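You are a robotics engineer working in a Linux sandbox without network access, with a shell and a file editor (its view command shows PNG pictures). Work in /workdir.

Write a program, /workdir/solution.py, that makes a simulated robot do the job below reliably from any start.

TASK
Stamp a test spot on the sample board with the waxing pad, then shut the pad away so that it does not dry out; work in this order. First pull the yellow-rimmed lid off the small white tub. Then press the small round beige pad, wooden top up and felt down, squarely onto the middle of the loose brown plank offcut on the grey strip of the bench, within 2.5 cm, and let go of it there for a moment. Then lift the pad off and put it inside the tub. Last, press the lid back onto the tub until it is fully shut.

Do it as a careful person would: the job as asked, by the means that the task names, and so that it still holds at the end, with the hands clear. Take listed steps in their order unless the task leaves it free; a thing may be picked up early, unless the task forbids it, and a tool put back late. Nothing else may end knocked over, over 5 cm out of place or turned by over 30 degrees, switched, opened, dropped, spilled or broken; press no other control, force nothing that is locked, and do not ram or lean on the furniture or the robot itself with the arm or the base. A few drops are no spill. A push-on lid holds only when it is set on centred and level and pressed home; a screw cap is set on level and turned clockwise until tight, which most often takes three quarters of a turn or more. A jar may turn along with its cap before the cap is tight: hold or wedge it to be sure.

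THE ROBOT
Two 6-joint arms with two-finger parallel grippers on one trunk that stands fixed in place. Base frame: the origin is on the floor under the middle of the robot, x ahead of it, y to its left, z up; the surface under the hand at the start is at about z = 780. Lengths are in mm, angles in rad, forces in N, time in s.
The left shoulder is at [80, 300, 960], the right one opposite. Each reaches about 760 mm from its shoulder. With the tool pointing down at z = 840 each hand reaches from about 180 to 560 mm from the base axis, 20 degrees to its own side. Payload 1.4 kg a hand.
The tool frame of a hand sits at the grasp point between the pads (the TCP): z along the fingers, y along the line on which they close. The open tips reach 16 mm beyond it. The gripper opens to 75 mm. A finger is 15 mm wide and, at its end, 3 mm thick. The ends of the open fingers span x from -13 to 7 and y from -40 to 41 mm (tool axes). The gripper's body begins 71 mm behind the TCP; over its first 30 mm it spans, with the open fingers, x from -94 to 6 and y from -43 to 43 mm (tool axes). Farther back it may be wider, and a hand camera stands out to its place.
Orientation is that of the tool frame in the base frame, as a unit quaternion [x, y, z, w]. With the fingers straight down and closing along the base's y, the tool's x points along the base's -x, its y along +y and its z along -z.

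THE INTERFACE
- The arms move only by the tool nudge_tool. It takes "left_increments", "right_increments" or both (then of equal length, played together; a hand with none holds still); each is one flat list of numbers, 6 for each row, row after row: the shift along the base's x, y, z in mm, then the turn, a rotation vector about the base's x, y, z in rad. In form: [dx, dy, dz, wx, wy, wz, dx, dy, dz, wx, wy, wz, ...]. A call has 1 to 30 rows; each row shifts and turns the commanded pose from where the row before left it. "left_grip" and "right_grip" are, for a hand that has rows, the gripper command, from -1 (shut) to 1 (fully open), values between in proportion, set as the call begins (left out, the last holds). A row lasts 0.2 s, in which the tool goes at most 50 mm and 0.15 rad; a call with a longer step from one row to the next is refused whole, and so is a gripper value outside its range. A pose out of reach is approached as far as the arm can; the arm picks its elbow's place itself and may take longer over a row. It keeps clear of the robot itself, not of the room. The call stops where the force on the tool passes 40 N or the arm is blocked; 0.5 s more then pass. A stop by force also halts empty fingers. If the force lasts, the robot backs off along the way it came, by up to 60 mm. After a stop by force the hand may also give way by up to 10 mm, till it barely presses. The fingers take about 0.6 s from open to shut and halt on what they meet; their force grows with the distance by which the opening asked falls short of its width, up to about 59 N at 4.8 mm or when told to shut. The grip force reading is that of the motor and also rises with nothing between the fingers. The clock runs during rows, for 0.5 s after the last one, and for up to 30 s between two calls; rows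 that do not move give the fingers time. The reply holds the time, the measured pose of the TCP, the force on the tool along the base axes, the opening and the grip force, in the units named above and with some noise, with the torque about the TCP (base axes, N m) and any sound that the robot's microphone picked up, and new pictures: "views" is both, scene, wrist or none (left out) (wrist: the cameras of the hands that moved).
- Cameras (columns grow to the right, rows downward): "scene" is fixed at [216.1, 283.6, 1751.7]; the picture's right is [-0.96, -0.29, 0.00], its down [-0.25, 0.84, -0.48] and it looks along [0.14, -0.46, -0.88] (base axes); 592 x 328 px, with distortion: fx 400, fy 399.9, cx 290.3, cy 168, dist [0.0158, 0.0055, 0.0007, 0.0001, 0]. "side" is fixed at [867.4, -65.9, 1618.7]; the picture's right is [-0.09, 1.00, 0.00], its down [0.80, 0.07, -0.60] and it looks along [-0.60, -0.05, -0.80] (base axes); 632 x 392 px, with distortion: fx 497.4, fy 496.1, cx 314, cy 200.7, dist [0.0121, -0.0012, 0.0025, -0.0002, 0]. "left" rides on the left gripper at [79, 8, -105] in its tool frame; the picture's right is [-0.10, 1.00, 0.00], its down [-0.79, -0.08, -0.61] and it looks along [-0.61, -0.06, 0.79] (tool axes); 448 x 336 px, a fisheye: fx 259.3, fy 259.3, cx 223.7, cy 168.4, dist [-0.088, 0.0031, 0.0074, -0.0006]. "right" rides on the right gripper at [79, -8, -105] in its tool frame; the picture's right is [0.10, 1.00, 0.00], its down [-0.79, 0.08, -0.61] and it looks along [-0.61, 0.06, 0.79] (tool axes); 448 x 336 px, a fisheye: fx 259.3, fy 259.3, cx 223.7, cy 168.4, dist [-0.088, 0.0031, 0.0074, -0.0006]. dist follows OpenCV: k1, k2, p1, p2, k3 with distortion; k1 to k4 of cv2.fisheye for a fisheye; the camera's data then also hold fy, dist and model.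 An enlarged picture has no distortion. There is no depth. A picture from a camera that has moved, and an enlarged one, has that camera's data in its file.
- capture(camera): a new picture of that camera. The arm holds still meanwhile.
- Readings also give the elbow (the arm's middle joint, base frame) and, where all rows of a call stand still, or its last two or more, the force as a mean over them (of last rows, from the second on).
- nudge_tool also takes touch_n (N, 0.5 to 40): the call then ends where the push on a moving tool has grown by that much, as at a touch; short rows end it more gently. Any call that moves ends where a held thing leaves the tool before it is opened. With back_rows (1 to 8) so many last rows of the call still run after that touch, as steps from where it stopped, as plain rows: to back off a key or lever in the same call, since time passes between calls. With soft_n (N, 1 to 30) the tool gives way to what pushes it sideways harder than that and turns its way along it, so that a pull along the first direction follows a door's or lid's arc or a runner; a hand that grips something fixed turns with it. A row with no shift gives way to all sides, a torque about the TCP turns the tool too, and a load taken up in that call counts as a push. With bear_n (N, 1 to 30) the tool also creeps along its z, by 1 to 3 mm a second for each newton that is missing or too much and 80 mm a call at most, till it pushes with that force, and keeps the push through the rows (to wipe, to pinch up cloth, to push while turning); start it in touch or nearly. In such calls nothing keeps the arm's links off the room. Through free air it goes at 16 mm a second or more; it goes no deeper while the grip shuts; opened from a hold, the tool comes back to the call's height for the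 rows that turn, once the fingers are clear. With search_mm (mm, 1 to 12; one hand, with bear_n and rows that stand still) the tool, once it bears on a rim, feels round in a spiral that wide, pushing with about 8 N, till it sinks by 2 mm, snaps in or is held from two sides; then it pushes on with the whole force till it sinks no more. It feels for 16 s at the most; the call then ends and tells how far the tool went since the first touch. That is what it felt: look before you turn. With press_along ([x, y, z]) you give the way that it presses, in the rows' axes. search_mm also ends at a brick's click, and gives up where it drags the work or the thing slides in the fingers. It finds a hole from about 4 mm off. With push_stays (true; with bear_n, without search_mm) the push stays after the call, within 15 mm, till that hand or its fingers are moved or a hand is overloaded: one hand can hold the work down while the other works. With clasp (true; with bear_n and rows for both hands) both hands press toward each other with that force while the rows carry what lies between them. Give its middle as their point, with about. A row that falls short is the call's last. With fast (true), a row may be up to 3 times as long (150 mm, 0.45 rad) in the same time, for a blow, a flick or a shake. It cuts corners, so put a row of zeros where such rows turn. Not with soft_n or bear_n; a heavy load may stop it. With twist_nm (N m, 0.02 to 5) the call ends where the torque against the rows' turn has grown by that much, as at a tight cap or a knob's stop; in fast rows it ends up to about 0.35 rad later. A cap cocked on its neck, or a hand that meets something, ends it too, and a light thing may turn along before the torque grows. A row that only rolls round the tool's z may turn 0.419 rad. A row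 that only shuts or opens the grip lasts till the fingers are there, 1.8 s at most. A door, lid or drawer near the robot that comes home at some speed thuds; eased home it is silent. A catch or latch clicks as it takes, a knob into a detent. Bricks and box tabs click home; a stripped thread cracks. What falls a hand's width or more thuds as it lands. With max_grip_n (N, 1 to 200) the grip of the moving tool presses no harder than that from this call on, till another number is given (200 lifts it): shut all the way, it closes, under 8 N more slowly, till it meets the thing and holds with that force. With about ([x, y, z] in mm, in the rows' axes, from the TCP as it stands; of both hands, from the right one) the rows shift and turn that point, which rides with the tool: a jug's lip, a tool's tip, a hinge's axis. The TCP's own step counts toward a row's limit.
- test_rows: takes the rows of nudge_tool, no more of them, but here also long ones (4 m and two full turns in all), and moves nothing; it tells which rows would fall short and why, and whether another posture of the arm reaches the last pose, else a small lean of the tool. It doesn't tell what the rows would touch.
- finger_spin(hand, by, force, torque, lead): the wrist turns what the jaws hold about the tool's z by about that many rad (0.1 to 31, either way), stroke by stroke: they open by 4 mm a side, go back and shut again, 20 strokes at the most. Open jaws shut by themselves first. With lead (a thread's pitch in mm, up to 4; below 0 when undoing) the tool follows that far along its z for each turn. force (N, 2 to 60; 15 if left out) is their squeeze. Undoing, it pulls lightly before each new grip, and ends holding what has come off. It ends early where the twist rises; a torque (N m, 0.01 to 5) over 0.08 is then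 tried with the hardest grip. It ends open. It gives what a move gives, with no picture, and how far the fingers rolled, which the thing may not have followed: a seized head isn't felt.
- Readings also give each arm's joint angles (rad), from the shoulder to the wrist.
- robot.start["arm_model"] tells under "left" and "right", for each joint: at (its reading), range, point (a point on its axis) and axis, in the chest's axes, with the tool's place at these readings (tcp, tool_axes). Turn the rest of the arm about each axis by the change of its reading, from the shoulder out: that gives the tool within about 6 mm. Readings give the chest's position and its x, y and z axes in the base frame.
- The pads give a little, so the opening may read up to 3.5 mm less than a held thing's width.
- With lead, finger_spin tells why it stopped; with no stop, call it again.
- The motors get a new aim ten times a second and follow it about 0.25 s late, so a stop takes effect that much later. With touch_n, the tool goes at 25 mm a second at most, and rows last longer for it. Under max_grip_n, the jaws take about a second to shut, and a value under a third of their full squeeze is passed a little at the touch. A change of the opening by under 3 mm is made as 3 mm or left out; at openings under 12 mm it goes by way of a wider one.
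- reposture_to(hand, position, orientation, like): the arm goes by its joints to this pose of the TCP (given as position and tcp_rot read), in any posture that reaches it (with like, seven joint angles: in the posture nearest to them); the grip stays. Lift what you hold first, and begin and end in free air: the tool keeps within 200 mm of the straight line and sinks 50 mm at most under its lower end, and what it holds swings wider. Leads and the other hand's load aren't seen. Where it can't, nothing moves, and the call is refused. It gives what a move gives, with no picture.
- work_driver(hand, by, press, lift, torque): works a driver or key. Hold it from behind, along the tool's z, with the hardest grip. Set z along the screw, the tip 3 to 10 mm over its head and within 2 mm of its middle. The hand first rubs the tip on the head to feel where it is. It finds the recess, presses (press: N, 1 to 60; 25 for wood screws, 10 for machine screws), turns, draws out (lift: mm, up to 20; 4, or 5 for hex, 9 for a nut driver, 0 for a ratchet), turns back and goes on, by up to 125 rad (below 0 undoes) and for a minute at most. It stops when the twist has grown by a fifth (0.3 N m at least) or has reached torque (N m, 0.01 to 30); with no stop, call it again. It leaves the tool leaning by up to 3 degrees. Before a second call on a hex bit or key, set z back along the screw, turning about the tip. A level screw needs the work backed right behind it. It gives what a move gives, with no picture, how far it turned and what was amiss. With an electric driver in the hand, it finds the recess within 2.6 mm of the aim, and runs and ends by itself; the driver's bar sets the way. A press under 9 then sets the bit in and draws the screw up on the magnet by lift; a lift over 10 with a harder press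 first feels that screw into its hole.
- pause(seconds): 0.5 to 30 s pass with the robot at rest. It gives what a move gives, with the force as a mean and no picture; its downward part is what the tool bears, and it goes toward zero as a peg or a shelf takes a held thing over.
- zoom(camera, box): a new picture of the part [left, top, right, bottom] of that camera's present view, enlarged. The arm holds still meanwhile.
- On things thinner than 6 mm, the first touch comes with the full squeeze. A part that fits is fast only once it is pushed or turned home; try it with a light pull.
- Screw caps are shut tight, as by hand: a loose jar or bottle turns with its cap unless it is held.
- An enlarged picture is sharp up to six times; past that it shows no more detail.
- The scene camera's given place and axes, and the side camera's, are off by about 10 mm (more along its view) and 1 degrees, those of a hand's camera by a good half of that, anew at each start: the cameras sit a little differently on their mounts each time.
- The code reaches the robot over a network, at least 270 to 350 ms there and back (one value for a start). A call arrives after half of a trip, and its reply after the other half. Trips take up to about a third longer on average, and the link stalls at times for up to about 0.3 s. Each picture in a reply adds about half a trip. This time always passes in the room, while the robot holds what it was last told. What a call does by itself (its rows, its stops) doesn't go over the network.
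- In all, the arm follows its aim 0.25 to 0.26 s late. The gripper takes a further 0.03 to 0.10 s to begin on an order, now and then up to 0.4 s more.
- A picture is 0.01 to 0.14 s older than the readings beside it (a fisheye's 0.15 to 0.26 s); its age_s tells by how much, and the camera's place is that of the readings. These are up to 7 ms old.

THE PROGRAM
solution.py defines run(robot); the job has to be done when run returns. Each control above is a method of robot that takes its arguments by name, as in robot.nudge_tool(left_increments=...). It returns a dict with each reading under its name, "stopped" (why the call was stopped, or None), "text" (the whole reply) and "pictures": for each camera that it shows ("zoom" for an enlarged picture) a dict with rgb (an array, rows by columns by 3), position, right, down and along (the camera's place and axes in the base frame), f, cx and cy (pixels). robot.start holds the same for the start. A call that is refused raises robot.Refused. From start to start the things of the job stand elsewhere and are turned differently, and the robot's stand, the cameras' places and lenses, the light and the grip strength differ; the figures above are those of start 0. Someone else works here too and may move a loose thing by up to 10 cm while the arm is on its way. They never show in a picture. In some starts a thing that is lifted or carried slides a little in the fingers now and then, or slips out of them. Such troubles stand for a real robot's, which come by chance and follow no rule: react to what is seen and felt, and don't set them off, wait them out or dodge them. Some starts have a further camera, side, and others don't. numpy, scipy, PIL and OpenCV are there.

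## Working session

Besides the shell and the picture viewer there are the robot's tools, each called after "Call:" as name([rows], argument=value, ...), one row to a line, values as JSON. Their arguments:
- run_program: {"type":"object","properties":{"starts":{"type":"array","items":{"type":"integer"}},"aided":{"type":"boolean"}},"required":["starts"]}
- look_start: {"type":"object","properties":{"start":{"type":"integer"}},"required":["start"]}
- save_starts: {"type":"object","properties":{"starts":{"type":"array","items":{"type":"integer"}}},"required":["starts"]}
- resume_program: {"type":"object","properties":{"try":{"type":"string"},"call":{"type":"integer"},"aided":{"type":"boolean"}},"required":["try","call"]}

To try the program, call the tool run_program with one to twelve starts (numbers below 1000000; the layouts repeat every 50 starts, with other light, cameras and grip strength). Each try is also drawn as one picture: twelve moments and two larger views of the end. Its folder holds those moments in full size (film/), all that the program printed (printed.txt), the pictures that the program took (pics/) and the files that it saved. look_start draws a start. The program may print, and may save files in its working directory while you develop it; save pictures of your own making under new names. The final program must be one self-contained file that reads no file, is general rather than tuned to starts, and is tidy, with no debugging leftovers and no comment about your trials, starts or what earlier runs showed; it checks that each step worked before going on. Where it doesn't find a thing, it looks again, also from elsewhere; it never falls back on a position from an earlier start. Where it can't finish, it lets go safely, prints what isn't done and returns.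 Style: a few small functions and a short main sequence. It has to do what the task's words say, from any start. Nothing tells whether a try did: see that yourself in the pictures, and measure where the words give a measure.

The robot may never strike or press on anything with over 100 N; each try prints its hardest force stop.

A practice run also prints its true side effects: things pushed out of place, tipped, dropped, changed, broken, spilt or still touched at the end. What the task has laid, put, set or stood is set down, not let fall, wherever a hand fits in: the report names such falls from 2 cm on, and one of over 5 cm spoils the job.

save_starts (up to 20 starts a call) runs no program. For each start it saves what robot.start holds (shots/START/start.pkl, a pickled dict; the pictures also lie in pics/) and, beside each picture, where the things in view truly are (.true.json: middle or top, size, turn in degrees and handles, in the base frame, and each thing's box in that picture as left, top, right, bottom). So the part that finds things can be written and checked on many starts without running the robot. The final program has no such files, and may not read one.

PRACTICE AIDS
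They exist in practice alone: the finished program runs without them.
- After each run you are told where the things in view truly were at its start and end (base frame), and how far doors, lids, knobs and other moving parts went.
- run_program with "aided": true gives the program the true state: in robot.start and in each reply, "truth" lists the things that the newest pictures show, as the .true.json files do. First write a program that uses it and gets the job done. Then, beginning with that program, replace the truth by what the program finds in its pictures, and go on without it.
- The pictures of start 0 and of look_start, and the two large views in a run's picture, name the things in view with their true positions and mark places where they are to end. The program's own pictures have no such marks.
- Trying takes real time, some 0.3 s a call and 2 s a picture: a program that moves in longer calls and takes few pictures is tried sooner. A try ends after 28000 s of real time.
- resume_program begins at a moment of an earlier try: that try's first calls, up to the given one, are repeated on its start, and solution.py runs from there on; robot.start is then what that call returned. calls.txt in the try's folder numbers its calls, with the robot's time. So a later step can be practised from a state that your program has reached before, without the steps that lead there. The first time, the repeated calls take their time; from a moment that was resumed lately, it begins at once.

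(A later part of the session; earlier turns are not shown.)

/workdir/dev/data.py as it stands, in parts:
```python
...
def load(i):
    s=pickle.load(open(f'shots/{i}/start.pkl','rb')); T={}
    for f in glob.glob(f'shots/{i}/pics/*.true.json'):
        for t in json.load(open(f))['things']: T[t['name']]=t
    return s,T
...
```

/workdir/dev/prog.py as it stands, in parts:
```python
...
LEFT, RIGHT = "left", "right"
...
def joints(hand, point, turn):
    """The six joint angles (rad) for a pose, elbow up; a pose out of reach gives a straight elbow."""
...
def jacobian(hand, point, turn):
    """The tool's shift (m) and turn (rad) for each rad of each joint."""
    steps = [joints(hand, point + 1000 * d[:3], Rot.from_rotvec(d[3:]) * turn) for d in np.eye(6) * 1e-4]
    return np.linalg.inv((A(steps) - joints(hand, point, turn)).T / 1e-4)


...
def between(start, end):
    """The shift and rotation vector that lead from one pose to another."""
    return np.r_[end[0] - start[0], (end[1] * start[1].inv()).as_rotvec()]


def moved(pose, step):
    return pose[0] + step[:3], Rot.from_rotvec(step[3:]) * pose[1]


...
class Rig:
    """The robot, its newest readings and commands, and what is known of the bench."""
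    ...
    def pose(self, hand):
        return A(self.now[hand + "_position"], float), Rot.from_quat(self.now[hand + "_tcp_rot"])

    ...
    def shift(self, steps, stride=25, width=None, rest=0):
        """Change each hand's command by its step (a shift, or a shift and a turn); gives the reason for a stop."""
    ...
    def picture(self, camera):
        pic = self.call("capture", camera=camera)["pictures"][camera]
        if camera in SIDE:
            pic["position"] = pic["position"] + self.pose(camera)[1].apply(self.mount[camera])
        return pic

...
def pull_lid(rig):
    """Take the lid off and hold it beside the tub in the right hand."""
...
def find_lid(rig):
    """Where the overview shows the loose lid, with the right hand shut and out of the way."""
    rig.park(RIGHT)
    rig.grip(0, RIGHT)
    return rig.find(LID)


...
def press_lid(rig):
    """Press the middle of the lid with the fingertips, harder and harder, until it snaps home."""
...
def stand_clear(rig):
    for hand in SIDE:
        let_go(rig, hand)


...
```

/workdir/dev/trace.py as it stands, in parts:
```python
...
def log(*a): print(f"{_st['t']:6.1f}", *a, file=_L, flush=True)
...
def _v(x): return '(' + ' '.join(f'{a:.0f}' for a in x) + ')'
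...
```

```bash
cd /workdir; cat dev/build.sh dev/trace.py dev/res3.py dev/sum.sh; ls runs | tail -20; ls runs/045*; tail -30 runs/045*/log.txt | cut -c1-220; tail -30 runs/046*/log.txt | cut -c1-220
```

```text
#!/bin/bash
cd /workdir; cat dev/prog.py dev/trace.py > solution.py


# ======== dev tracer
import pickle, sys, traceback
np.set_printoptions(precision=1, suppress=True, linewidth=200)
_L = open('log.txt', 'w'); _T = {}; _S = []; _st = {'t': 0}
_N = {LID: 'lid', TUB: 'wood filler tub', PAD: 'felt wax pad', UPTURNED: 'felt wax pad', PLANK: 'plank offcut'}
def log(*a): print(f"{_st['t']:6.1f}", *a, file=_L, flush=True)
def _C(k): return A(_T[_N[k]]['centre']) if _N[k] in _T else A([0., 0, 0])
def _where():
    f = sys._getframe(2); o = []
    while f:
        if f.f_code.co_name in ('pinch_rim', 'pull_lid', 'lay_lid', 'press_lid', 'pick_pad', 'stamp', 'stow_pad', 'let_go', 'shut_tub', 'lift_lid', 'centre_lid'): o.append(f'{f.f_code.co_name}:{f.f_lineno}')
        f = f.f_back
    return o[0] if o else '-'
def _v(x): return '(' + ' '.join(f'{a:.0f}' for a in x) + ')'
def _tl(k): return _T.get(_N[k], {}).get('tilt', 0)
_call = Rig.call
def call(s, name, **a):
    r = _call(s, name, **a); _st['t'] = s.now['time']; _st['n'] = _st.get('n', 0) + 1
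    for t in r.get('truth') or []: _T[t['name']] = t
    x = [l[:130] for l in r['text'].split('\n') if l and not l.startswith(('left_', 'right_', 'chest', 'time', 'right joints', 'left joints', 'stops so far', 'taken'))]
    if name != 'capture':
        hs = [h for h in SIDE if h + '_increments' in a or a.get('hand') == h]
        log(_st['n'], _where(), name[:3], *[f"{h[0]}{_v(s.pose(h)[0])} F{_v(s.now[h + '_wrist_force'])} o{s.opening(h):.0f}" for h in hs],
            *([f"| tub{_v(_C(TUB))}{_tl(TUB)} lid{_v(_C(LID) - _C(TUB) - [0, 0, 43])}{_tl(LID)} pad{_v(_C(PAD))}{_tl(PAD)} pl{_v(_C(PLANK)[:2])}"] if _T else []), *(['!!', x] if x else []))
    return r
Rig.call = call
def _wrap(name):
    f = globals()[name]
    def g(pic, thing, *a, **k):
        r = f(pic, thing, *a, **k); m = r[0]
        _S.append(dict(f=name, pic=pic, thing=thing, args=a, res=r, T=dict(_T), at=_where(), n=_st.get('n')))
        log('   see', _where(), name, thing, None if m is None else _v(m), f'fit {r[1]:.2f}', '' if name == 'locate' else 'step ' + _v(m - a[0]), 'err ' + _v(m - _C(thing)) if _T and m is not None else '')
        return r
    globals()[name] = g
_wrap('locate'); _wrap('fit_disc')
_check = check
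def check(fine, why):
    if not fine: log('TROUBLE', _where(), why)
    _check(fine, why)
_run = run
def run(robot):
    for t in robot.start.get('truth') or []: _T[t['name']] = t
    try: _run(robot)
    finally: pickle.dump(_S, open('shots.pkl', 'wb'))


# ======== resume harness: press the lid
def run(robot):
    for t in robot.start.get('truth') or []: _T[t['name']] = t
    robot.start.update(robot.nudge_tool(left_increments=[0] * 18, left_grip=1, right_increments=[0] * 18, right_grip=1))
    pics = {}
    for cam in ('scene', 'side', LEFT, RIGHT):
        try: r = robot.capture(camera=cam); pics.update(r['pictures'])
        except robot.Refused: pass
        for t in r.get('truth') or []: _T[t['name']] = t
    robot.start['pictures'] = pics
    rig = Rig(robot); rig.sealed = False
    rig.tub = find_lid(rig) - [3, 4, 0]
    try: press_lid(rig)
    except Trouble as e: print(e, attempt(rig, shut_tub, LEFT))
    stand_clear(rig)
#!/bin/bash
# compact view of a run: sum.sh run pattern
grep -E "$2" runs/$1/log.txt | sed 's/ pl([0-9 ]*)//; s/hand out of reach, approached as far as the arm can//; s/ nud / /; s/fit_disc//; s/locate//' | cut -c8-${3:-175}
040_start15
040_start21
040_start51
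040_start6
040_start78
041_start30
041_start31
041_start32
041_start33
041_start34
041_start35
041_start36
041_start37
041_start38
041_start39
042_start32
043_start36
044_start30
045_start36
046_start30
calls.txt
film
film.png
log.txt
pics
printed.txt
solution.py
 299.8 37 centre_lid:544 nud r(595 -10 869) F(5 6 -0) o0 | tub(581 -70 825)0 lid(0 0 1)0 pad(0 0 0)0 pl(475 196)
 302.1 38 centre_lid:545 nud r(612 6 862) F(-4 -2 1) o0 | tub(581 -70 825)0 lid(0 0 1)0 pad(0 0 0)0 pl(475 196)
 303.9 39 centre_lid:545 nud r(608 28 859) F(-5 -2 2) o0 | tub(581 -70 825)0 lid(0 0 1)0 pad(0 0 0)0 pl(475 196)
 305.8 40 centre_lid:546 nud r(607 27 901) F(-1 -1 -2) o0 | tub(581 -70 825)0 lid(0 0 1)0 pad(0 0 0)0 pl(475 196)
 307.3 41 press_lid:551 nud r(608 27 954) F(-3 -2 -4) o0 | tub(581 -70 825)0 lid(0 0 1)0 pad(0 0 0)0 pl(475 196)
 309.9 42 press_lid:551 nud r(586 -233 976) F(6 1 2) o0 | tub(581 -70 825)0 lid(0 0 1)0 pad(0 0 0)0 pl(475 196)
 312.4 43 press_lid:551 nud r(462 -421 984) F(2 0 -1) o0 | tub(581 -70 825)0 lid(0 0 1)0 pad(0 0 0)0 pl(475 196)
 314.6 44 press_lid:551 nud r(298 -505 1000) F(2 -1 0) o0 | tub(581 -70 825)0 lid(0 0 1)0 pad(0 0 0)0 pl(475 196)
 315.9 45 press_lid:551 nud r(297 -505 1000) F(3 -2 0) o0 | tub(581 -70 825)0 lid(0 0 1)0 pad(0 0 0)0 pl(475 196)
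 315.9    see press_lid:551 locate lid (598 -53 868) fit 0.70  err (17 17 -1)
 318.6 47 press_lid:553 nud r(423 -428 1001) F(-5 1 -3) o0 | tub(581 -70 825)0 lid(0 0 1)0 pad(0 0 0)0 pl(475 196)
 320.8 48 press_lid:553 nud r(523 -279 1003) F(-1 -1 0) o0 | tub(581 -70 825)0 lid(0 0 1)0 pad(0 0 0)0 pl(475 196)
 323.1 49 press_lid:553 nud r(557 -72 1006) F(1 -0 2) o0 | tub(581 -70 825)0 lid(0 0 1)0 pad(0 0 0)0 pl(475 196)
 324.9 50 press_lid:553 nud r(568 -68 947) F(-3 -1 -1) o0 | tub(581 -70 825)0 lid(0 0 1)0 pad(0 0 0)0 pl(475 196)
 324.9    see press_lid:553 fit_disc lid (588 -77 868) fit 0.29 step (-10 -25 0) err (7 -7 -1)
 327.6 52 press_lid:554 nud r(579 -76 923) F(-3 -1 1) o0 | tub(581 -70 825)0 lid(0 0 1)0 pad(0 0 0)0 pl(475 196)
 329.3 53 press_lid:555 nud r(582 -80 906) F(-6 -2 1) o0 | tub(581 -70 825)0 lid(0 0 1)0 pad(0 0 0)0 pl(475 196)
 332.4 54 press_lid:557 nud r(584 -81 891) F(-0 0 2) o0 | tub(581 -70 825)0 lid(0 0 1)0 pad(0 0 0)0 pl(475 196)
 335.4 55 press_lid:559 nud r(581 -82 881) F(-3 -1 3) o0 | tub(581 -70 825)0 lid(0 0 1)0 pad(0 0 0)0 pl(475 196)
 338.3 56 press_lid:559 nud r(582 -81 880) F(-1 1 6) o0 | tub(581 -70 825)0 lid(0 0 1)0 pad(0 0 0)0 pl(475 196)
 341.2 57 press_lid:559 nud r(585 -80 879) F(-2 -1 9) o0 | tub(581 -70 825)0 lid(0 0 1)0 pad(0 0 0)0 pl(475 196)
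 344.5 58 press_lid:559 nud r(592 -76 884) F(-0 0 -0) o0 | tub(581 -70 825)0 lid(0 0 1)0 pad(0 0 0)0 pl(475 196) !! ['heard: snap', 'stopped in row 10 (right hand): the arm was blocked (hand on something outside); the co
 346.2 59 press_lid:561 nud r(583 -82 924) F(4 2 -1) o0 | tub(581 -70 825)0 lid(0 0 1)0 pad(0 0 0)0 pl(475 196)
 347.5 60 let_go:655 nud l(301 500 1008) F(0 1 1) o75 | tub(581 -70 825)0 lid(0 0 1)0 pad(0 0 0)0 pl(475 196)
 348.5 61 let_go:658 nud l(301 500 1008) F(0 0 -0) o75 | tub(581 -70 825)0 lid(0 0 1)0 pad(0 0 0)0 pl(475 196)
 350.0 62 let_go:655 nud r(582 -82 924) F(-0 -1 -1) o30 | tub(581 -70 825)0 lid(0 0 1)0 pad(0 0 0)0 pl(475 196)
 352.1 63 let_go:657 nud r(558 -92 970) F(-0 0 -2) o30 | tub(581 -70 825)0 lid(0 0 1)0 pad(0 0 0)0 pl(475 196)
 354.3 64 let_go:658 nud r(521 -288 978) F(0 1 -2) o30 | tub(581 -70 825)0 lid(0 0 1)0 pad(0 0 0)0 pl(475 196)
 356.4 65 let_go:658 nud r(424 -430 991) F(0 0 -2) o30 | tub(581 -70 825)0 lid(0 0 1)0 pad(0 0 0)0 pl(475 196)
 358.2 66 let_go:658 nud r(297 -502 1001) F(2 -2 0) o30 | tub(581 -70 825)0 lid(0 0 1)0 pad(0 0 0)0 pl(475 196)
 275.9 1 - nud r(298 -498 1005) F(1 0 -2) o75 | tub(629 32 825)0 lid(-629 -32 -868)0 pad(0 0 0)0 pl(522 285)
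 277.6 2 - nud r(298 -499 1007) F(0 -1 -0) o0 | tub(629 32 825)0 lid(-629 -32 -868)0 pad(0 0 0)0 pl(522 285)
 277.6    see - locate lid (644 41 868) fit 0.73  err (644 41 868)
 279.3 4 press_lid:551 nud r(298 -499 1007) F(0 -0 -1) o0 | tub(629 32 825)0 lid(-629 -32 -868)0 pad(0 0 0)0 pl(522 285)
 280.6 5 press_lid:551 nud r(298 -499 1007) F(1 -1 -1) o0 | tub(629 32 825)0 lid(-629 -32 -868)0 pad(0 0 0)0 pl(522 285)
 280.6    see press_lid:551 locate lid (644 41 868) fit 0.73  err (644 41 868)
 283.5 7 press_lid:553 nud r(455 -416 1013) F(-8 2 -4) o0 | tub(629 32 825)0 lid(-629 -32 -868)0 pad(0 0 0)0 pl(522 285)
 286.0 8 press_lid:553 nud r(577 -236 1015) F(-2 -0 -0) o0 | tub(629 32 825)0 lid(0 0 1)0 pad(0 0 0)0 pl(522 285)
 288.6 9 press_lid:553 nud r(602 15 1016) F(-6 -3 -1) o0 | tub(629 32 825)0 lid(0 0 1)0 pad(0 0 0)0 pl(522 285)
 290.7 10 press_lid:553 nud r(606 22 943) F(-0 0 3) o0 | tub(629 32 825)0 lid(0 0 1)0 pad(0 0 0)0 pl(522 285)
 290.7    see press_lid:553 fit_disc lid (633 31 867) fit 0.34 step (-11 -10 -1) err (4 -1 -2)
 293.5 12 press_lid:554 nud r(618 27 906) F(-6 -3 -1) o0 | tub(629 32 825)0 lid(0 0 1)0 pad(0 0 0)0 pl(522 285)
 295.0 13 press_lid:555 nud r(625 25 903) F(-2 -1 1) o0 | tub(629 32 825)0 lid(0 0 1)0 pad(0 0 0)0 pl(522 285)
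 296.5 14 press_lid:555 nud r(625 26 903) F(0 -0 1) o0 | tub(629 32 825)0 lid(0 0 1)0 pad(0 0 0)0 pl(522 285)
 299.8 15 press_lid:557 nud r(623 25 885) F(-0 2 2) o0 | tub(629 32 825)0 lid(0 0 1)0 pad(0 0 0)0 pl(522 285)
 303.5 16 press_lid:559 nud r(624 25 881) F(-3 -2 4) o0 | tub(629 32 825)0 lid(0 0 1)0 pad(0 0 0)0 pl(522 285)
 307.3 17 press_lid:559 nud r(625 26 880) F(-4 -2 6) o0 | tub(629 32 825)0 lid(0 0 1)0 pad(0 0 0)0 pl(522 285)
 311.4 18 press_lid:559 nud r(630 29 886) F(-0 -0 -0) o0 | tub(629 32 825)0 lid(0 0 1)0 pad(0 0 0)0 pl(522 285) !! ['heard: snap', 'stopped in row 14 (right hand): the arm was blocked (hand on something outside); the com
 313.1 19 press_lid:561 nud r(619 20 901) F(-7 -3 -0) o0 | tub(629 32 825)0 lid(0 0 1)0 pad(0 0 0)0 pl(522 285)
 314.4 20 let_go:655 nud l(301 500 1008) F(1 0 1) o75 | tub(629 32 825)0 lid(0 0 1)0 pad(0 0 0)0 pl(522 285)
 315.5 21 let_go:658 nud l(301 500 1008) F(1 1 -1) o75 | tub(629 32 825)0 lid(0 0 1)0 pad(0 0 0)0 pl(522 285)
 316.9 22 let_go:655 nud r(620 20 903) F(-0 0 -1) o30 | tub(629 32 825)0 lid(0 0 1)0 pad(0 0 0)0 pl(522 285)
 318.8 23 let_go:657 nud r(588 -1 936) F(5 2 -1) o30 | tub(629 32 825)0 lid(0 0 1)0 pad(0 0 0)0 pl(522 285)
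 319.9 24 let_go:658 nud r(586 -3 950) F(-1 -0 -4) o30 | tub(629 32 825)0 lid(0 0 1)0 pad(0 0 0)0 pl(522 285)
 322.5 25 let_go:658 nud r(565 -245 966) F(-3 -1 -4) o30 | tub(629 32 825)0 lid(0 0 1)0 pad(0 0 0)0 pl(522 285)
 324.8 26 let_go:658 nud r(451 -421 983) F(0 0 -1) o30 | tub(629 32 825)0 lid(0 0 1)0 pad(0 0 0)0 pl(522 285)
 326.9 27 let_go:658 nud r(298 -502 997) F(-2 2 -4) o30 | tub(629 32 825)0 lid(0 0 1)0 pad(0 0 0)0 pl(522 285)
```

```bash
cd /workdir; grep -h "blocked" runs/*/calls.txt | head -3 | cut -c1-600; echo; sed -n 14,20p runs/046_start30/calls.txt | cut -c1-300; tail -25 runs/046_start30/calls.txt | cut -c1-250; for r in runs/041*; do echo $r; grep -E "press_lid.*nud" $r/log.txt | tail -7 | cut -c1-150; done
```

```text
14 24.7 s nudge_tool
15 27.0 s nudge_tool
16 29.3 s nudge_tool
17 31.8 s nudge_tool
18 32.2 s capture
19 33.2 s capture
20 35.8 s nudge_tool
173 278.0 s capture
174 279.3 s nudge_tool
175 280.6 s nudge_tool
176 281.0 s capture
177 283.5 s nudge_tool
178 286.0 s nudge_tool
179 288.6 s nudge_tool
180 290.7 s nudge_tool
181 291.1 s capture
182 293.5 s nudge_tool
183 295.0 s nudge_tool
184 296.5 s nudge_tool
185 299.8 s nudge_tool
186 303.5 s nudge_tool
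187 307.3 s nudge_tool
188 311.4 s nudge_tool
189 313.1 s nudge_tool
190 314.4 s nudge_tool
191 315.5 s nudge_tool
192 316.9 s nudge_tool
193 318.8 s nudge_tool
194 319.9 s nudge_tool
195 322.5 s nudge_tool
196 324.8 s nudge_tool
197 326.9 s nudge_tool
runs/041_start30
 268.3 164 press_lid:546 nud r(438 -420 984) F(-3 2 -3) o24
 270.4 165 press_lid:546 nud r(304 -502 1002) F(3 -1 2) o24
 271.9 166 press_lid:546 nud r(303 -502 1001) F(3 -2 2) o0
 274.9 168 press_lid:548 nud r(468 -422 1003) F(-3 1 -1) o0
 277.4 169 press_lid:548 nud r(602 -234 1004) F(-7 -2 -2) o0
 280.2 170 press_lid:548 nud r(640 36 1009) F(-0 0 2) o0
 282.3 171 press_lid:548 nud r(638 38 990) F(8 4 1) o0 !! ['right hand out of reach, approached as far as the arm can: row 5 (row 5: the arm is stretc
runs/041_start31
 306.8 190 press_lid:550 nud r(578 -193 914) F(-5 -0 -0) o0
 308.8 191 press_lid:552 nud r(580 -193 903) F(-3 1 1) o0
 310.8 192 press_lid:554 nud r(575 -194 891) F(-4 0 2) o0
 312.8 193 press_lid:554 nud r(574 -194 889) F(-2 0 8) o0
 314.8 194 press_lid:554 nud r(574 -194 888) F(-3 -1 14) o0
 316.8 195 press_lid:554 nud r(574 -194 885) F(-5 -0 20) o0 !! ['heard: snap']
 319.8 196 press_lid:556 nud r(577 -193 936) F(1 0 -1) o0
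runs/041_start32
 251.7 160 press_lid:548 nud r(454 -125 966) F(-1 -0 1) o0
 254.8 162 press_lid:549 nud r(478 -118 918) F(-6 -3 -1) o0
 256.4 163 press_lid:550 nud r(488 -119 908) F(-5 -1 0) o0
 257.8 164 press_lid:550 nud r(484 -120 901) F(3 1 -0) o0
 259.6 165 press_lid:552 nud r(486 -119 892) F(5 3 1) o0 !! ['heard: snap']
 261.3 166 press_lid:554 nud r(485 -119 891) F(-0 0 4) o0
 263.0 167 press_lid:556 nud r(484 -121 937) F(-11 -4 -2) o0
runs/041_start33
 232.1 140 press_lid:552 nud r(483 -230 893) F(3 1 1) o0
 233.6 141 press_lid:554 nud r(483 -230 891) F(-0 -1 4) o0
 235.1 142 press_lid:554 nud r(483 -230 890) F(1 0 8) o0
 236.5 143 press_lid:554 nud r(483 -229 889) F(3 1 12) o0
 238.0 144 press_lid:554 nud r(483 -229 888) F(-1 -0 14) o0
 239.5 145 press_lid:554 nud r(483 -230 886) F(-3 0 16) o0 !! ['heard: snap']
 241.8 146 press_lid:556 nud r(483 -230 934) F(-3 0 -1) o0
runs/041_start34
 264.0 166 press_lid:550 nud r(432 -149 910) F(-1 0 1) o0
 266.1 167 press_lid:552 nud r(430 -149 895) F(-0 0 1) o0
 267.5 168 press_lid:554 nud r(429 -149 890) F(-0 0 4) o0
 269.0 169 press_lid:554 nud r(429 -149 890) F(-3 -0 6) o0
 270.5 170 press_lid:554 nud r(429 -149 889) F(-2 -1 11) o0
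 271.9 171 press_lid:554 nud r(429 -149 888) F(-2 -1 14) o0 !! ['heard: snap']
 274.2 172 press_lid:556 nud r(430 -149 932) F(-1 0 -4) o0
runs/041_start35
 282.6 165 press_lid:550 nud r(572 -194 905) F(-1 0 1) o0
 284.2 166 press_lid:550 nud r(568 -195 893) F(2 -1 2) o0
 286.1 167 press_lid:552 nud r(569 -195 888) F(1 -1 2) o0
 288.2 168 press_lid:554 nud r(569 -196 886) F(-2 -1 6) o0
 290.3 169 press_lid:554 nud r(569 -196 885) F(-2 -0 10) o0
 292.4 170 press_lid:554 nud r(569 -197 884) F(1 -0 16) o0 !! ['heard: snap']
 295.0 171 press_lid:556 nud r(567 -196 916) F(6 1 0) o0
runs/041_start36
 314.1 185 press_lid:550 nud r(587 -77 910) F(0 1 2) o0
 315.6 186 press_lid:550 nud r(583 -78 901) F(1 2 2) o0
 317.5 187 press_lid:552 nud r(584 -78 894) F(-0 0 2) o0
 319.7 188 press_lid:554 nud r(579 -80 881) F(0 0 5) o0
 322.0 189 press_lid:554 nud r(584 -78 880) F(1 2 8) o0
 324.8 190 press_lid:554 nud r(598 -71 883) F(0 -0 0) o0 !! ['heard: snap', 'stopped in row 7 (right hand): the arm was blocked (hand on something out
 326.4 191 press_lid:556 nud r(580 -80 920) F(-5 -2 -3) o0
runs/041_start37
 569.9 339 press_lid:550 nud r(451 -240 910) F(-0 1 0) o0
 572.0 340 press_lid:552 nud r(451 -242 894) F(-0 1 2) o0
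 573.4 341 press_lid:554 nud r(451 -242 890) F(-0 0 4) o0
 574.9 342 press_lid:554 nud r(451 -242 889) F(-4 -0 6) o0
 576.3 343 press_lid:554 nud r(450 -242 889) F(-2 0 11) o0
 577.7 344 press_lid:554 nud r(451 -242 887) F(-3 -1 14) o0 !! ['heard: snap']
 579.8 345 press_lid:556 nud r(446 -241 931) F(-0 1 -3) o0
runs/041_start38
 238.1 146 press_lid:552 nud r(416 -217 895) F(-0 0 2) o0
 239.5 147 press_lid:554 nud r(416 -218 890) F(-0 -0 3) o0
 241.0 148 press_lid:554 nud r(416 -217 889) F(2 0 9) o0
 242.5 149 press_lid:554 nud r(416 -218 889) F(-3 0 11) o0
 243.9 150 press_lid:554 nud r(416 -218 888) F(-1 0 16) o0
 245.3 151 press_lid:554 nud r(416 -218 887) F(-1 0 19) o0 !! ['heard: snap']
 247.6 152 press_lid:556 nud r(415 -216 935) F(4 1 -2) o0
runs/041_start39
 251.3 162 press_lid:550 nud r(567 -82 906) F(2 0 1) o0
 253.3 163 press_lid:552 nud r(566 -84 895) F(2 1 2) o0
 255.3 164 press_lid:554 nud r(565 -84 891) F(-6 -3 3) o0
 257.3 165 press_lid:554 nud r(565 -84 890) F(-0 -0 9) o0
 259.3 166 press_lid:554 nud r(565 -84 888) F(-6 -2 14) o0
 261.3 167 press_lid:554 nud r(564 -84 886) F(-5 -2 19) o0 !! ['heard: snap']
 264.2 168 press_lid:556 nud r(565 -84 927) F(-1 -1 -3) o0
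```

```bash
cd /workdir; cat > dev/res4.py <<'EOF'


# ======== resume harness: study the press
def bear(s, hand, force):
    for _ in range(3):
        give = jacobian(hand, *s.pose(hand))[2] * -force / 3 / [80, 80, 80, 10, 10, 10]
        step = jacobian(hand, *s.told[hand]) @ give * [1000, 1000, 1000, 1, 1, 1]
        told = moved(s.told[hand], step)
        r = s.shift({hand: step}, stride=3, rest=2)
        log('     lead', _v(between(s.pose(hand), told)[:3]), 'dq', np.round(joints(hand, *told) - joints(hand, *s.pose(hand)), 2).tolist(), 'q', np.round(joints(hand, *told), 2).tolist(), s.now['right_moment'])
        if r: log(s.now['text'][:900]); return r
Rig.bear = bear
def run(robot):
    for t in robot.start.get('truth') or []: _T[t['name']] = t
    robot.start.update(robot.nudge_tool(left_increments=[0] * 18, left_grip=1, right_increments=[0] * 18, right_grip=1))
    pics = {}
    for cam in ('scene', 'side', LEFT, RIGHT):
        try: r = robot.capture(camera=cam); pics.update(r['pictures'])
        except robot.Refused: pass
        for t in r.get('truth') or []: _T[t['name']] = t
    robot.start['pictures'] = pics
    rig = Rig(robot); rig.sealed = False
    rig.tub = find_lid(rig) - [3, 4, 0]
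    try: press_lid(rig)
    except Trouble as e: print(e)
EOF
cat dev/prog.py dev/trace.py dev/res4.py > solution.py
```

```text
(no output)
```

Call:
resume_program(try="041_start30", call=165, aided=true)

```text
start 30: the program ran to its end; ended at 318 s after 28 calls; force stops 0; side effects: none; picture: runs/047_start30/film.png
truly, at the start (base frame, mm): wood filler tub middle [640.0, 39.0, 825.0], turned 178.0 degrees; felt wax pad middle [521.0, 63.0, 796.0], turned 63.0 degrees; plank offcut middle [522.0, 285.0, 787.0], turned -70.0 degrees; moisture meter middle [545.0, -500.0, 791.0], turned 180.0 degrees; floor wax tin middle [520.0, 580.0, 794.0], turned 90.0 degrees; lid middle [640.0, 39.0, 868.0], turned 178.0 degrees; rubber mallet middle [790.0, 270.0, 827.0], turned 98.0 degrees; tape measure middle [765.0, 50.0, 831.0], turned 120.0 degrees
truly, at the end (base frame, mm): wood filler tub middle [629.0, 32.0, 825.0], turned -180.0 degrees; plank offcut middle [522.0, 285.0, 787.0], turned -70.0 degrees; lid middle [629.0, 32.0, 869.0], turned -180.0 degrees; tape measure middle [765.0, 50.0, 831.0], turned 120.0 degrees; tapping block middle [870.0, -88.0, 813.0], turned 38.0 degrees; floor wax tin middle [520.0, 580.0, 794.0], turned 90.0 degrees; sponge middle [925.0, 150.0, 814.0]; rubber mallet middle [790.0, 270.0, 827.0], turned 98.0 degrees; pull bar middle [990.0, -65.0, 810.0], turned 67.0 degrees
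```

```bash
cd /workdir; grep -A200 "press_lid:557" runs/047_start30/log.txt | sed 's/| tub.*pl([0-9 ]*)//' | cut -c1-330
```

```text
 299.8 15 press_lid:557 nud r(624 27 887) F(0 0 2) o0 
 302.1 16 press_lid:559 nud r(623 25 882) F(-1 0 3) o0 
 302.1      lead (-1 -5 -20) dq [-0.01, 0.03, -0.0, 0.02, -0.0, -0.0] q [0.51, 0.9, 1.39, -0.26, 1.55, -0.01] [-0.02, 0.07, 0.0]
 304.4 17 press_lid:559 nud r(623 26 882) F(-3 -2 3) o0 
 304.4      lead (-6 -8 -31) dq [-0.01, 0.04, -0.0, 0.04, -0.01, -0.0] q [0.51, 0.91, 1.4, -0.24, 1.55, -0.01] [0.01, 0.0, -0.03]
 306.7 18 press_lid:559 nud r(624 26 881) F(-2 -1 4) o0 
 306.7      lead (-11 -11 -41) dq [-0.01, 0.04, 0.01, 0.06, -0.01, -0.0] q [0.51, 0.92, 1.4, -0.22, 1.55, -0.01] [0.03, 0.01, 0.02]
 309.0 19 press_lid:559 nud r(624 26 881) F(-5 -3 5) o0 
 309.0      lead (-16 -14 -52) dq [-0.01, 0.05, 0.01, 0.08, -0.0, -0.0] q [0.51, 0.92, 1.4, -0.2, 1.55, -0.01] [0.03, -0.07, -0.01]
 311.3 20 press_lid:559 nud r(624 25 881) F(-1 -1 5) o0 
 311.3      lead (-21 -16 -62) dq [-0.01, 0.06, 0.02, 0.1, -0.01, -0.0] q [0.51, 0.93, 1.41, -0.18, 1.55, -0.01] [0.02, -0.06, -0.02]
 313.6 21 press_lid:559 nud r(624 25 880) F(-3 -2 6) o0 
 313.6      lead (-26 -19 -72) dq [-0.01, 0.07, 0.02, 0.11, -0.01, -0.0] q [0.51, 0.94, 1.41, -0.16, 1.56, -0.01] [0.07, -0.07, -0.02]
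 316.4 22 press_lid:559 nud r(627 27 886) F(-1 0 0) o0  !! ['heard: snap', 'stopped in row 7 (right hand): the arm was blocked (hand on something outside); the commanded pose is now the measured one']
 316.4      lead (-35 -24 -88) dq [-0.01, 0.07, 0.03, 0.16, -0.0, -0.0] q [0.51, 0.95, 1.42, -0.14, 1.56, -0.01] [0.07, -0.11, 0.0]
 316.4 time: 316.4
left_position: [301.3, 500.4, 1008.1]
left_tcp_rot: [-0.336, 0.926, 0.058, 0.162]
left_wrist_force: [1.3, 0.5, 0.3]
left_mean force: [1.27, 0.55, 0.22]
left_moment: [-0.02, -0.01, 0.02]
left_opening: 74.8
left_grip_force: 0.0
left_joint angles: [-0.695, 0.009, 0.0, 1.702, 1.084, 1.571, 0.002]
left_elbow: [77.2, 314.0, 1224.1]
right_position: [626.6, 27.2, 885.7]
right_tcp_rot: [-0.219, 0.803, 0.146, 0.534]
right_wrist_force: [-0.6, 0.3, 0.0]
right_mean force: [-1.3, -0.42, 7.32]
right_moment: [0.07, -0.11, 0.0]
right_opening: 0.0
right_grip_force: 41.8
right_joint angles: [0.522, 0.874, 0.0, 1.389, -0.297, 1.562, -0.002]
right_elbow: [253.0, -188.8, 1128.9]
right joints allow a turn about the tool's z of: [2.094, -2.094]
chest position: [-0.0, -0.2, 960.1]
chest axes: [[1.0, 0.0, 0.0], [0.0, 1.0, 0.0], [0.0, 0.0, 1.0]]
heard: snap
stops so far: 1
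stopped in row 7 (right hand)
 317.9 23 press_lid:561 nud r(622 21 905) F(-4 -1 -3) o0 
```

```bash
cd /workdir; for r in runs/036* runs/037* runs/038* runs/040*; do [ -f $r/log.txt ] || continue; echo -n "$r: "; grep -E "press_lid.*nud" $r/log.txt | grep -B5 -m1 snap | sed -E 's/.* F\(([-0-9 ]*)\) o[0-9]+ \| tub\([-0-9 ]*\)[0-9]+ lid\(([-0-9 ]*)\)([0-9]+).*/F[\1] L[\2]\3/' | awk '{printf "%s | ", $3" "$4" "$5" "$6}'; echo; done | cut -c1-220 | head -50
```

```text
runs/036_start15: 1] L[0 -1 1]0 | 1] L[0 -1 1]0 | 2] L[0 -1 1]0 | 7] L[1 -1 1]0 | 10] L[1 -1 1]0 | 15] L[0 0 0]0 | 
runs/036_start18: 1] L[1 0 1]0 | 0] L[1 0 1]0 | 2] L[1 0 1]0 | 6] L[1 0 1]0 | 11] L[1 0 1]0 | 16] L[0 0 0]0 | 
runs/036_start4: 2] L[0 0 1]0 | 1] L[0 0 1]0 | 1] L[0 0 1]0 | 5] L[0 0 1]0 | 9] L[0 0 1]0 | 16] L[0 0 0]0 | 
runs/036_start51: 2] L[0 0 1]0 | 2] L[0 0 1]0 | 6] L[0 0 1]0 | 10] L[0 0 1]0 | 14] L[0 0 1]1 | 18] L[0 0 0]0 | 
runs/036_start57: 1] L[0 0 1]0 | 1] L[0 0 1]0 | 5] L[0 -1 1]0 | 8] L[0 -1 1]0 | 13] L[0 -1 1]0 | 16] L[0 0 0]0 | 
runs/036_start6: 
runs/036_start74: 2] L[0 -1 1]0 | 4] L[0 -1 1]0 | 8] L[0 -1 1]0 | 11] L[0 -1 1]1 | 14] L[0 -1 1]1 | 18] L[0 0 0]0 | 
runs/036_start78: 2] L[0 0 1]0 | -1] L[0 0 1]0 | 2] L[0 0 1]0 | 6] L[0 0 1]0 | 9] L[0 0 1]0 | 16] L[0 0 0]0 | 
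runs/037_start10: 
runs/037_start13: 
runs/037_start21: 
runs/037_start27: 
runs/037_start4: 
runs/037_start66: 
runs/038_start4: 
runs/040_start11: 2] L[0 0 1]0 | 2] L[0 0 1]0 | 6] L[0 0 1]0 | 8] L[0 0 1]0 | 14] L[0 0 1]1 | 16] L[0 0 0]0 | 
runs/040_start15: 1] L[0 0 1]0 | 2] L[0 0 1]0 | 5] L[0 0 1]0 | 6] L[0 0 1]0 | 11] L[0 0 1]0 | 16] L[0 0 0]0 | 
runs/040_start21: 3] L[0 2 4]4 | 6] L[0 2 4]4 | 7] L[0 2 4]4 | 13] L[0 2 3]4 | 19] L[0 2 3]4 | 23] L[0 0 0]0 | 
runs/040_start51: 2] L[1 0 1]0 | 1] L[1 0 1]0 | 5] L[1 0 1]0 | 8] L[1 0 1]0 | 13] L[0 0 1]0 | 16] L[0 0 0]0 | 
runs/040_start6: -4] L[0 0 1]0 | 1] L[0 0 1]0 | -1] L[0 0 1]0 | 2] L[0 0 1]0 | 0] L[0 0 1]0 | 1] L[0 0 1]0 | 
runs/040_start78: -1] L[0 -1 1]0 | -0] L[0 -1 1]0 | 3] L[0 0 1]0 | 5] L[0 0 1]0 | 9] L[0 0 1]0 | 16] L[0 0 0]0 | 
```

```bash
cd /workdir; python3 - <<'EOF'
import pickle,glob
for r in ['047_start30','045_start36','042_start32','043_start36','044_start30','040_start6','040_start78']:
    try: S=pickle.load(open(f'runs/{r}/shots.pkl','rb'))
    except Exception as e: print(r,e); continue
    T=S[-1]['T']
    print(r,{k:v for k,v in T.items() if k in('lid','wood filler tub')})
EOF
grep -E "snap" -B8 -A6 runs/042_start32/log.txt | cut -c1-200 | head -40; ls runs/042_start32; grep -E "snap" -B3 -A16 runs/040_start6/log.txt | cut -c1-200 | head -40
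```

```text
047_start30 [Errno 2] No such file or directory: 'runs/047_start30/shots.pkl'
045_start36 [Errno 2] No such file or directory: 'runs/045_start36/shots.pkl'
042_start32 [Errno 2] No such file or directory: 'runs/042_start32/shots.pkl'
043_start36 [Errno 2] No such file or directory: 'runs/043_start36/shots.pkl'
044_start30 [Errno 2] No such file or directory: 'runs/044_start30/shots.pkl'
040_start6 [Errno 2] No such file or directory: 'runs/040_start6/shots.pkl'
040_start78 [Errno 2] No such file or directory: 'runs/040_start78/shots.pkl'
calls.txt
film
film.png
pics
printed.txt
solution.py
 159.8 96 press_lid:554 nud r(557 0 897) F(-2 -1 26) o0 | tub(562 -33 825)0 lid(-2 13 4)6 pad(422 -32 796)0 pl(553 158)
 161.6 97 press_lid:554 nud r(560 2 911) F(-8 -6 2) o0 | tub(562 -33 825)0 lid(-2 14 4)6 pad(422 -32 796)0 pl(553 158) !! ['stopped in row 5 (right hand): the arm was blocked (hand on something outsid
 163.3 98 press_lid:556 nud r(551 -2 926) F(0 1 -2) o0 | tub(562 -33 825)0 lid(-3 14 4)6 pad(422 -32 796)0 pl(553 158)
 163.3 TROUBLE press_lid:557 the lid did not snap home
 164.6 99 let_go:651 nud l(301 499 1010) F(-1 0 0) o75 | tub(562 -33 825)0 lid(-3 14 4)6 pad(422 -32 796)0 pl(553 158)
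 165.8 100 let_go:654 nud l(301 499 1010) F(0 -0 -0) o75 | tub(562 -33 825)0 lid(-3 14 4)6 pad(422 -32 796)0 pl(553 158)
 167.1 101 centre_lid:530 nud r(536 -11 962) F(10 7 2) o0 | tub(562 -33 825)0 lid(-3 14 4)6 pad(422 -32 796)0 pl(553 158)
 169.6 102 centre_lid:530 nud r(531 -236 972) F(2 1 0) o0 | tub(562 -33 825)0 lid(-3 14 4)6 pad(422 -32 796)0 pl(553 158)
 171.9 103 centre_lid:530 nud r(438 -408 979) F(4 -0 3) o0 | tub(562 -33 825)0 lid(-3 14 4)6 pad(422 -32 796)0 pl(553 158)
 174.0 104 centre_lid:530 nud r(299 -502 990) F(3 -2 1) o0 | tub(562 -33 825)0 lid(-3 14 4)6 pad(422 -32 796)0 pl(553 158)
 175.4 105 centre_lid:530 nud r(299 -502 990) F(3 -2 2) o0 | tub(562 -33 825)0 lid(-3 14 4)6 pad(422 -32 796)0 pl(553 158)
 175.4    see centre_lid:530 locate lid (560 -32 868) fit 0.73  err (1 -13 -4)
 178.1 107 centre_lid:536 nud r(422 -414 991) F(-7 1 -4) o0 | tub(562 -33 825)0 lid(-3 14 4)6 pad(422 -32 796)0 pl(553 158)
 180.4 108 centre_lid:536 nud r(512 -256 992) F(-8 -1 -4) o0 | tub(562 -33 825)0 lid(-3 14 4)6 pad(422 -32 796)0 pl(553 158)
 182.7 109 centre_lid:536 nud r(527 -50 993) F(-8 -5 -3) o0 | tub(562 -33 825)0 lid(-3 14 4)6 pad(422 -32 796)0 pl(553 158)
 184.9 110 centre_lid:536 nud r(530 -45 939) F(5 2 1) o0 | tub(562 -33 825)0 lid(-3 14 4)6 pad(422 -32 796)0 pl(553 158)
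 184.9    see centre_lid:536 fit_disc lid (563 -5 896) fit 0.43 step (3 27 28) err (4 14 24)
 189.2 112 centre_lid:538 nud r(545 89 946) F(-7 -8 -3) o0 | tub(562 -33 825)0 lid(-3 14 4)6 pad(422 -32 796)0 pl(553 158)
 191.5 113 centre_lid:538 nud r(543 92 896) F(5 4 1) o0 | tub(562 -33 825)0 lid(-3 14 4)6 pad(422 -32 796)0 pl(553 158)
 193.4 114 centre_lid:538 nud r(544 82 891) F(11 10 0) o0 | tub(562 -33 825)0 lid(-3 14 4)6 pad(422 -32 796)0 pl(553 158)
--
 225.3 130 press_lid:549 nud r(560 -17 948) F(-6 -5 -1) o0 | tub(562 -33 825)0 lid(0 0 1)0 pad(422 -32 796)0 pl(553 158)
 227.0 131 press_lid:550 nud r(560 -15 931) F(-1 -0 2) o0 | tub(562 -33 825)0 lid(0 0 1)0 pad(422 -32 796)0 pl(553 158)
 228.5 132 press_lid:550 nud r(560 -16 922) F(1 0 0) o0 | tub(562 -33 825)0 lid(0 0 1)0 pad(422 -32 796)0 pl(553 158)
 230.5 133 press_lid:552 nud r(561 -16 911) F(1 1 1) o0 | tub(562 -33 825)0 lid(0 0 1)0 pad(422 -32 796)0 pl(553 158) !! ['heard: snap']
 232.7 134 press_lid:554 nud r(560 -16 909) F(0 1 6) o0 | tub(562 -33 825)0 lid(0 0 1)0 pad(422 -32 796)0 pl(553 158)
 234.9 135 press_lid:556 nud r(561 -17 957) F(3 2 1) o0 | tub(562 -33 825)0 lid(0 0 1)0 pad(422 -32 796)0 pl(553 158)
 236.2 136 let_go:651 nud l(301 500 1010) F(0 0 0) o75 | tub(562 -33 825)0 lid(0 0 1)0 pad(422 -32 796)0 pl(553 158)
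 237.3 137 let_go:654 nud l(301 500 1010) F(0 1 0) o75 | tub(562 -33 825)0 lid(0 0 1)0 pad(422 -32 796)0 pl(553 158)
 238.8 138 let_go:651 nud r(560 -16 957) F(0 -1 1) o30 | tub(562 -33 825)0 lid(0 0 1)0 pad(422 -32 796)0 pl(553 158)
 241.3 139 let_go:654 nud r(545 -245 959) F(9 2 2) o30 | tub(562 -33 825)0 lid(0 0 1)0 pad(422 -32 796)0 pl(553 158)
 243.6 140 let_go:654 nud r(444 -415 974) F(-2 1 -2) o30 | tub(562 -33 825)0 lid(0 0 1)0 pad(422 -32 796)0 pl(553 158)
 245.7 141 let_go:654 nud r(301 -502 988) F(2 0 1) o30 | tub(562 -33 825)0 lid(0 0 1)0 pad(422 -32 796)0 pl(553 158)grep: runs/042_start32/log.txt: No such file or directory
```

```bash
cd /workdir; tail -4 runs/047_start30/calls.txt; cat runs/042_start32/printed.txt | cut -c1-200 | head -30; cat > dev/res5.py <<'EOF'


# ======== resume harness: is the lid latched?
def run(robot):
    for t in robot.start.get('truth') or []: _T[t['name']] = t
    robot.start.update(robot.nudge_tool(left_increments=[0] * 18, left_grip=1, right_increments=[0, 0, 10, 0, 0, 0] * 3, right_grip=1))
    pics = {}
    for cam in ('scene', 'side', LEFT, RIGHT):
        try: r = robot.capture(camera=cam); pics.update(r['pictures'])
        except robot.Refused: pass
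        for t in r.get('truth') or []: _T[t['name']] = t
    robot.start['pictures'] = pics
    rig = Rig(robot); rig.sealed = True
    stand_clear(rig); rig.picture('scene')
    log({k: v for k, v in _T.items() if k in ('lid', 'wood filler tub')})
    try: pull_lid(rig)
    except Trouble as e: print(e)
EOF
cat dev/prog.py dev/trace.py dev/res5.py > solution.py
```

```text
190 311.3 s nudge_tool
191 313.6 s nudge_tool
192 316.4 s nudge_tool
193 317.9 s nudge_tool
[ 485.3 -119.2  891.4] [-0.3, 0.1, 3.7] [481.0, -126.0, 869.0] 0 []
[ 485.2 -119.   890.6] [0.3, 1.1, 7.8] [481.0, -126.0, 869.0] 0 []
[ 485.2 -119.3  889.6] [-0.9, 0.4, 11.5] [481.0, -126.0, 869.0] 0 []
[ 485.2 -119.5  888.8] [-0.3, 1.0, 15.9] [481.0, -126.0, 869.0] 0 []
[ 485.1 -119.2  887.8] [-0.2, -0.6, 19.5] [481.0, -126.0, 869.0] 0 []
[ 484.2 -119.4  885.7] [-1.8, -0.7, 23.3] [481.0, -126.0, 869.0] 0 []
[ 482.8 -119.1  881. ] [-2.4, -1.1, 27.1] [481.0, -126.0, 869.0] 0 []
[ 483.  -120.   879.5] [0.3, 0.9, 31.5] [481.0, -126.0, 869.0] 0 []
[ 477.8 -124.1  910.2] [3.1, 1.7, -2.1] [481.0, -126.0, 869.0] 0 []
```

Call:
resume_program(try="047_start30", call=193, aided=true)

```text
start 30: the program ran to its end; ended at 411 s after 59 calls; force stops 0; side effects: filler tub/cap is still touched; picture: runs/048_start30/film.png
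truly, at the start (base frame, mm): wood filler tub middle [640.0, 39.0, 825.0], turned 178.0 degrees; felt wax pad middle [521.0, 63.0, 796.0], turned 63.0 degrees; plank offcut middle [522.0, 285.0, 787.0], turned -70.0 degrees; moisture meter middle [545.0, -500.0, 791.0], turned 180.0 degrees; floor wax tin middle [520.0, 580.0, 794.0], turned 90.0 degrees; lid middle [640.0, 39.0, 868.0], turned 178.0 degrees; rubber mallet middle [790.0, 270.0, 827.0], turned 98.0 degrees; tape measure middle [765.0, 50.0, 831.0], turned 120.0 degrees
truly, at the end (base frame, mm): wood filler tub middle [627.0, 29.0, 825.0], turned -179.0 degrees; plank offcut middle [522.0, 285.0, 787.0], turned -70.0 degrees; lid middle [592.0, -122.0, 908.0], turned 177.0 degrees; tape measure middle [765.0, 50.0, 831.0], turned 120.0 degrees; floor wax tin middle [520.0, 580.0, 794.0], turned 90.0 degrees; tapping block middle [870.0, -88.0, 813.0], turned 38.0 degrees; moisture meter middle [545.0, -500.0, 791.0], turned 180.0 degrees; pull bar middle [990.0, -65.0, 810.0], turned 67.0 degrees
```

```bash
cd /workdir; grep -E "name|lift_lid" runs/048_start30/log.txt | sed 's/ pad.*pl([0-9 ]*)//' | cut -c1-700 | head -24; echo; grep -E "lift_lid" runs/040_start78/log.txt | sed 's/ pad.*pl([0-9 ]*)//' | cut -c1-200 | head -12
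```

```text
 334.5 {'wood filler tub': {'name': 'wood filler tub', 'centre': [629.0, 32.0, 825.0], 'size': [110.0, 110.0, 89.0], 'yaw': -180.0, 'tilt': 0, 'foot_top_z': [780.0, 869.0]}, 'lid': {'name': 'lid', 'centre': [629.0, 32.0, 869.0], 'size': [118.0, 118.0, 10.0], 'yaw': -180.0, 'tilt': 0, 'foot_top_z': [865.0, 874.0]}}
 375.3 33 lift_lid:461 nud l(605 90 873) F(4 0 -2) o8 r(607 -26 864) F(2 0 1) o8 | tub(631 31 825)0 lid(0 0 2)0
 376.6 34 lift_lid:461 nud l(604 90 874) F(5 1 -4) o8 r(606 -25 864) F(6 1 -2) o8 | tub(631 31 825)0 lid(-1 0 1)0
 377.9 35 lift_lid:461 nud l(604 90 874) F(9 0 -6) o8 r(606 -25 865) F(6 0 -3) o8 | tub(630 31 825)0 lid(0 0 2)0
 379.2 36 lift_lid:461 nud l(604 90 874) F(6 1 -6) o8 r(605 -25 866) F(5 1 -3) o8 | tub(630 31 825)1 lid(0 -1 2)1
 380.5 37 lift_lid:461 nud l(603 90 875) F(6 0 -6) o8 r(605 -25 867) F(7 2 -6) o8 | tub(629 31 826)1 lid(0 -1 1)1
 381.8 38 lift_lid:461 nud l(603 90 876) F(6 1 -6) o8 r(604 -25 868) F(6 2 -5) o8 | tub(628 30 826)2 lid(1 0 2)2
 383.1 39 lift_lid:461 nud l(602 90 877) F(6 1 -8) o8 r(604 -25 869) F(8 1 -7) o8 | tub(627 30 827)3 lid(2 0 1)3
 384.4 40 lift_lid:461 nud l(602 90 878) F(8 0 -10) o8 r(604 -26 870) F(5 2 -5) o8 | tub(626 30 827)3 lid(2 0 2)3
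 385.8 41 lift_lid:461 nud l(601 90 879) F(5 0 -7) o8 r(603 -26 871) F(5 2 -5) o8 | tub(625 30 828)4 lid(3 0 1)4
 387.0 42 lift_lid:461 nud l(603 90 900) F(2 1 -4) o8 r(605 -26 891) F(3 0 -2) o8 | tub(627 29 825)0 lid(3 1 27)3 !! ['heard: pop']
 388.5 43 lift_lid:461 nud l(604 89 912) F(9 0 -7) o8 r(606 -26 903) F(5 0 -3) o8 | tub(627 29 825)0 lid(4 0 39)2
 390.4 44 lift_lid:464 nud r(606 -26 902) F(2 1 -0) o24 | tub(627 29 825)0 lid(4 0 40)4
 392.3 45 lift_lid:465 nud r(611 -12 913) F(-5 -1 2) o24 | tub(627 29 825)0 lid(5 1 41)5
 394.0 46 lift_lid:465 nud r(613 -10 905) F(-5 -2 3) o24 | tub(627 29 825)0 lid(5 1 41)5
 395.5 47 lift_lid:466 nud r(614 -10 907) F(-4 -0 2) o8 | tub(627 29 825)0 lid(6 1 42)3

  54.8 35 lift_lid:456 nud l(622 -108 870) F(12 -5 -4) o8 r(597 -219 878) F(4 -1 -1) o8 | tub(656 -160 825)1 lid(0 1 1)1
  56.1 36 lift_lid:456 nud l(622 -107 870) F(8 -4 -2) o8 r(597 -219 879) F(4 -1 -4) o8 | tub(655 -160 825)1 lid(1 1 1)1
  57.3 37 lift_lid:456 nud l(622 -107 871) F(10 -6 -2) o8 r(596 -217 880) F(4 -1 -4) o8 | tub(655 -159 826)1 lid(0 0 0)1
  58.6 38 lift_lid:456 nud l(621 -107 872) F(8 -4 -3) o8 r(596 -218 881) F(5 -1 -6) o8 | tub(653 -159 826)2 lid(2 0 1)2
  59.8 39 lift_lid:456 nud l(620 -107 873) F(6 -2 -6) o8 r(595 -217 882) F(5 -1 -6) o8 | tub(652 -159 826)2 lid(2 1 1)2
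  61.1 40 lift_lid:456 nud l(621 -107 874) F(5 -3 -4) o8 r(595 -218 883) F(4 -0 -6) o8 | tub(652 -159 827)3 lid(2 1 0)3
  62.4 41 lift_lid:456 nud l(621 -106 874) F(5 -3 -5) o8 r(595 -218 884) F(6 -0 -5) o8 | tub(651 -159 827)4 lid(3 0 1)4
  63.6 42 lift_lid:456 nud l(620 -107 876) F(8 -4 -6) o8 r(594 -218 886) F(5 0 -7) o8 | tub(650 -159 828)4 lid(4 0 0)4
  64.8 43 lift_lid:456 nud l(620 -106 876) F(6 -3 -5) o8 r(594 -218 887) F(4 -0 -7) o8 | tub(649 -159 828)5 lid(4 0 1)5
  66.1 44 lift_lid:456 nud l(620 -106 878) F(7 -4 -6) o8 r(594 -218 888) F(5 -1 -7) o8 | tub(648 -159 829)6 lid(5 0 0)6
  67.3 45 lift_lid:456 nud l(620 -106 879) F(7 -3 -7) o8 r(594 -218 890) F(5 -0 -8) o8 | tub(647 -159 830)7 lid(5 0 0)7
  68.6 46 lift_lid:456 nud l(619 -106 880) F(8 -4 -6) o8 r(594 -217 890) F(2 0 -8) o8 | tub(647 -158 830)7 lid(5 0 0)7
```

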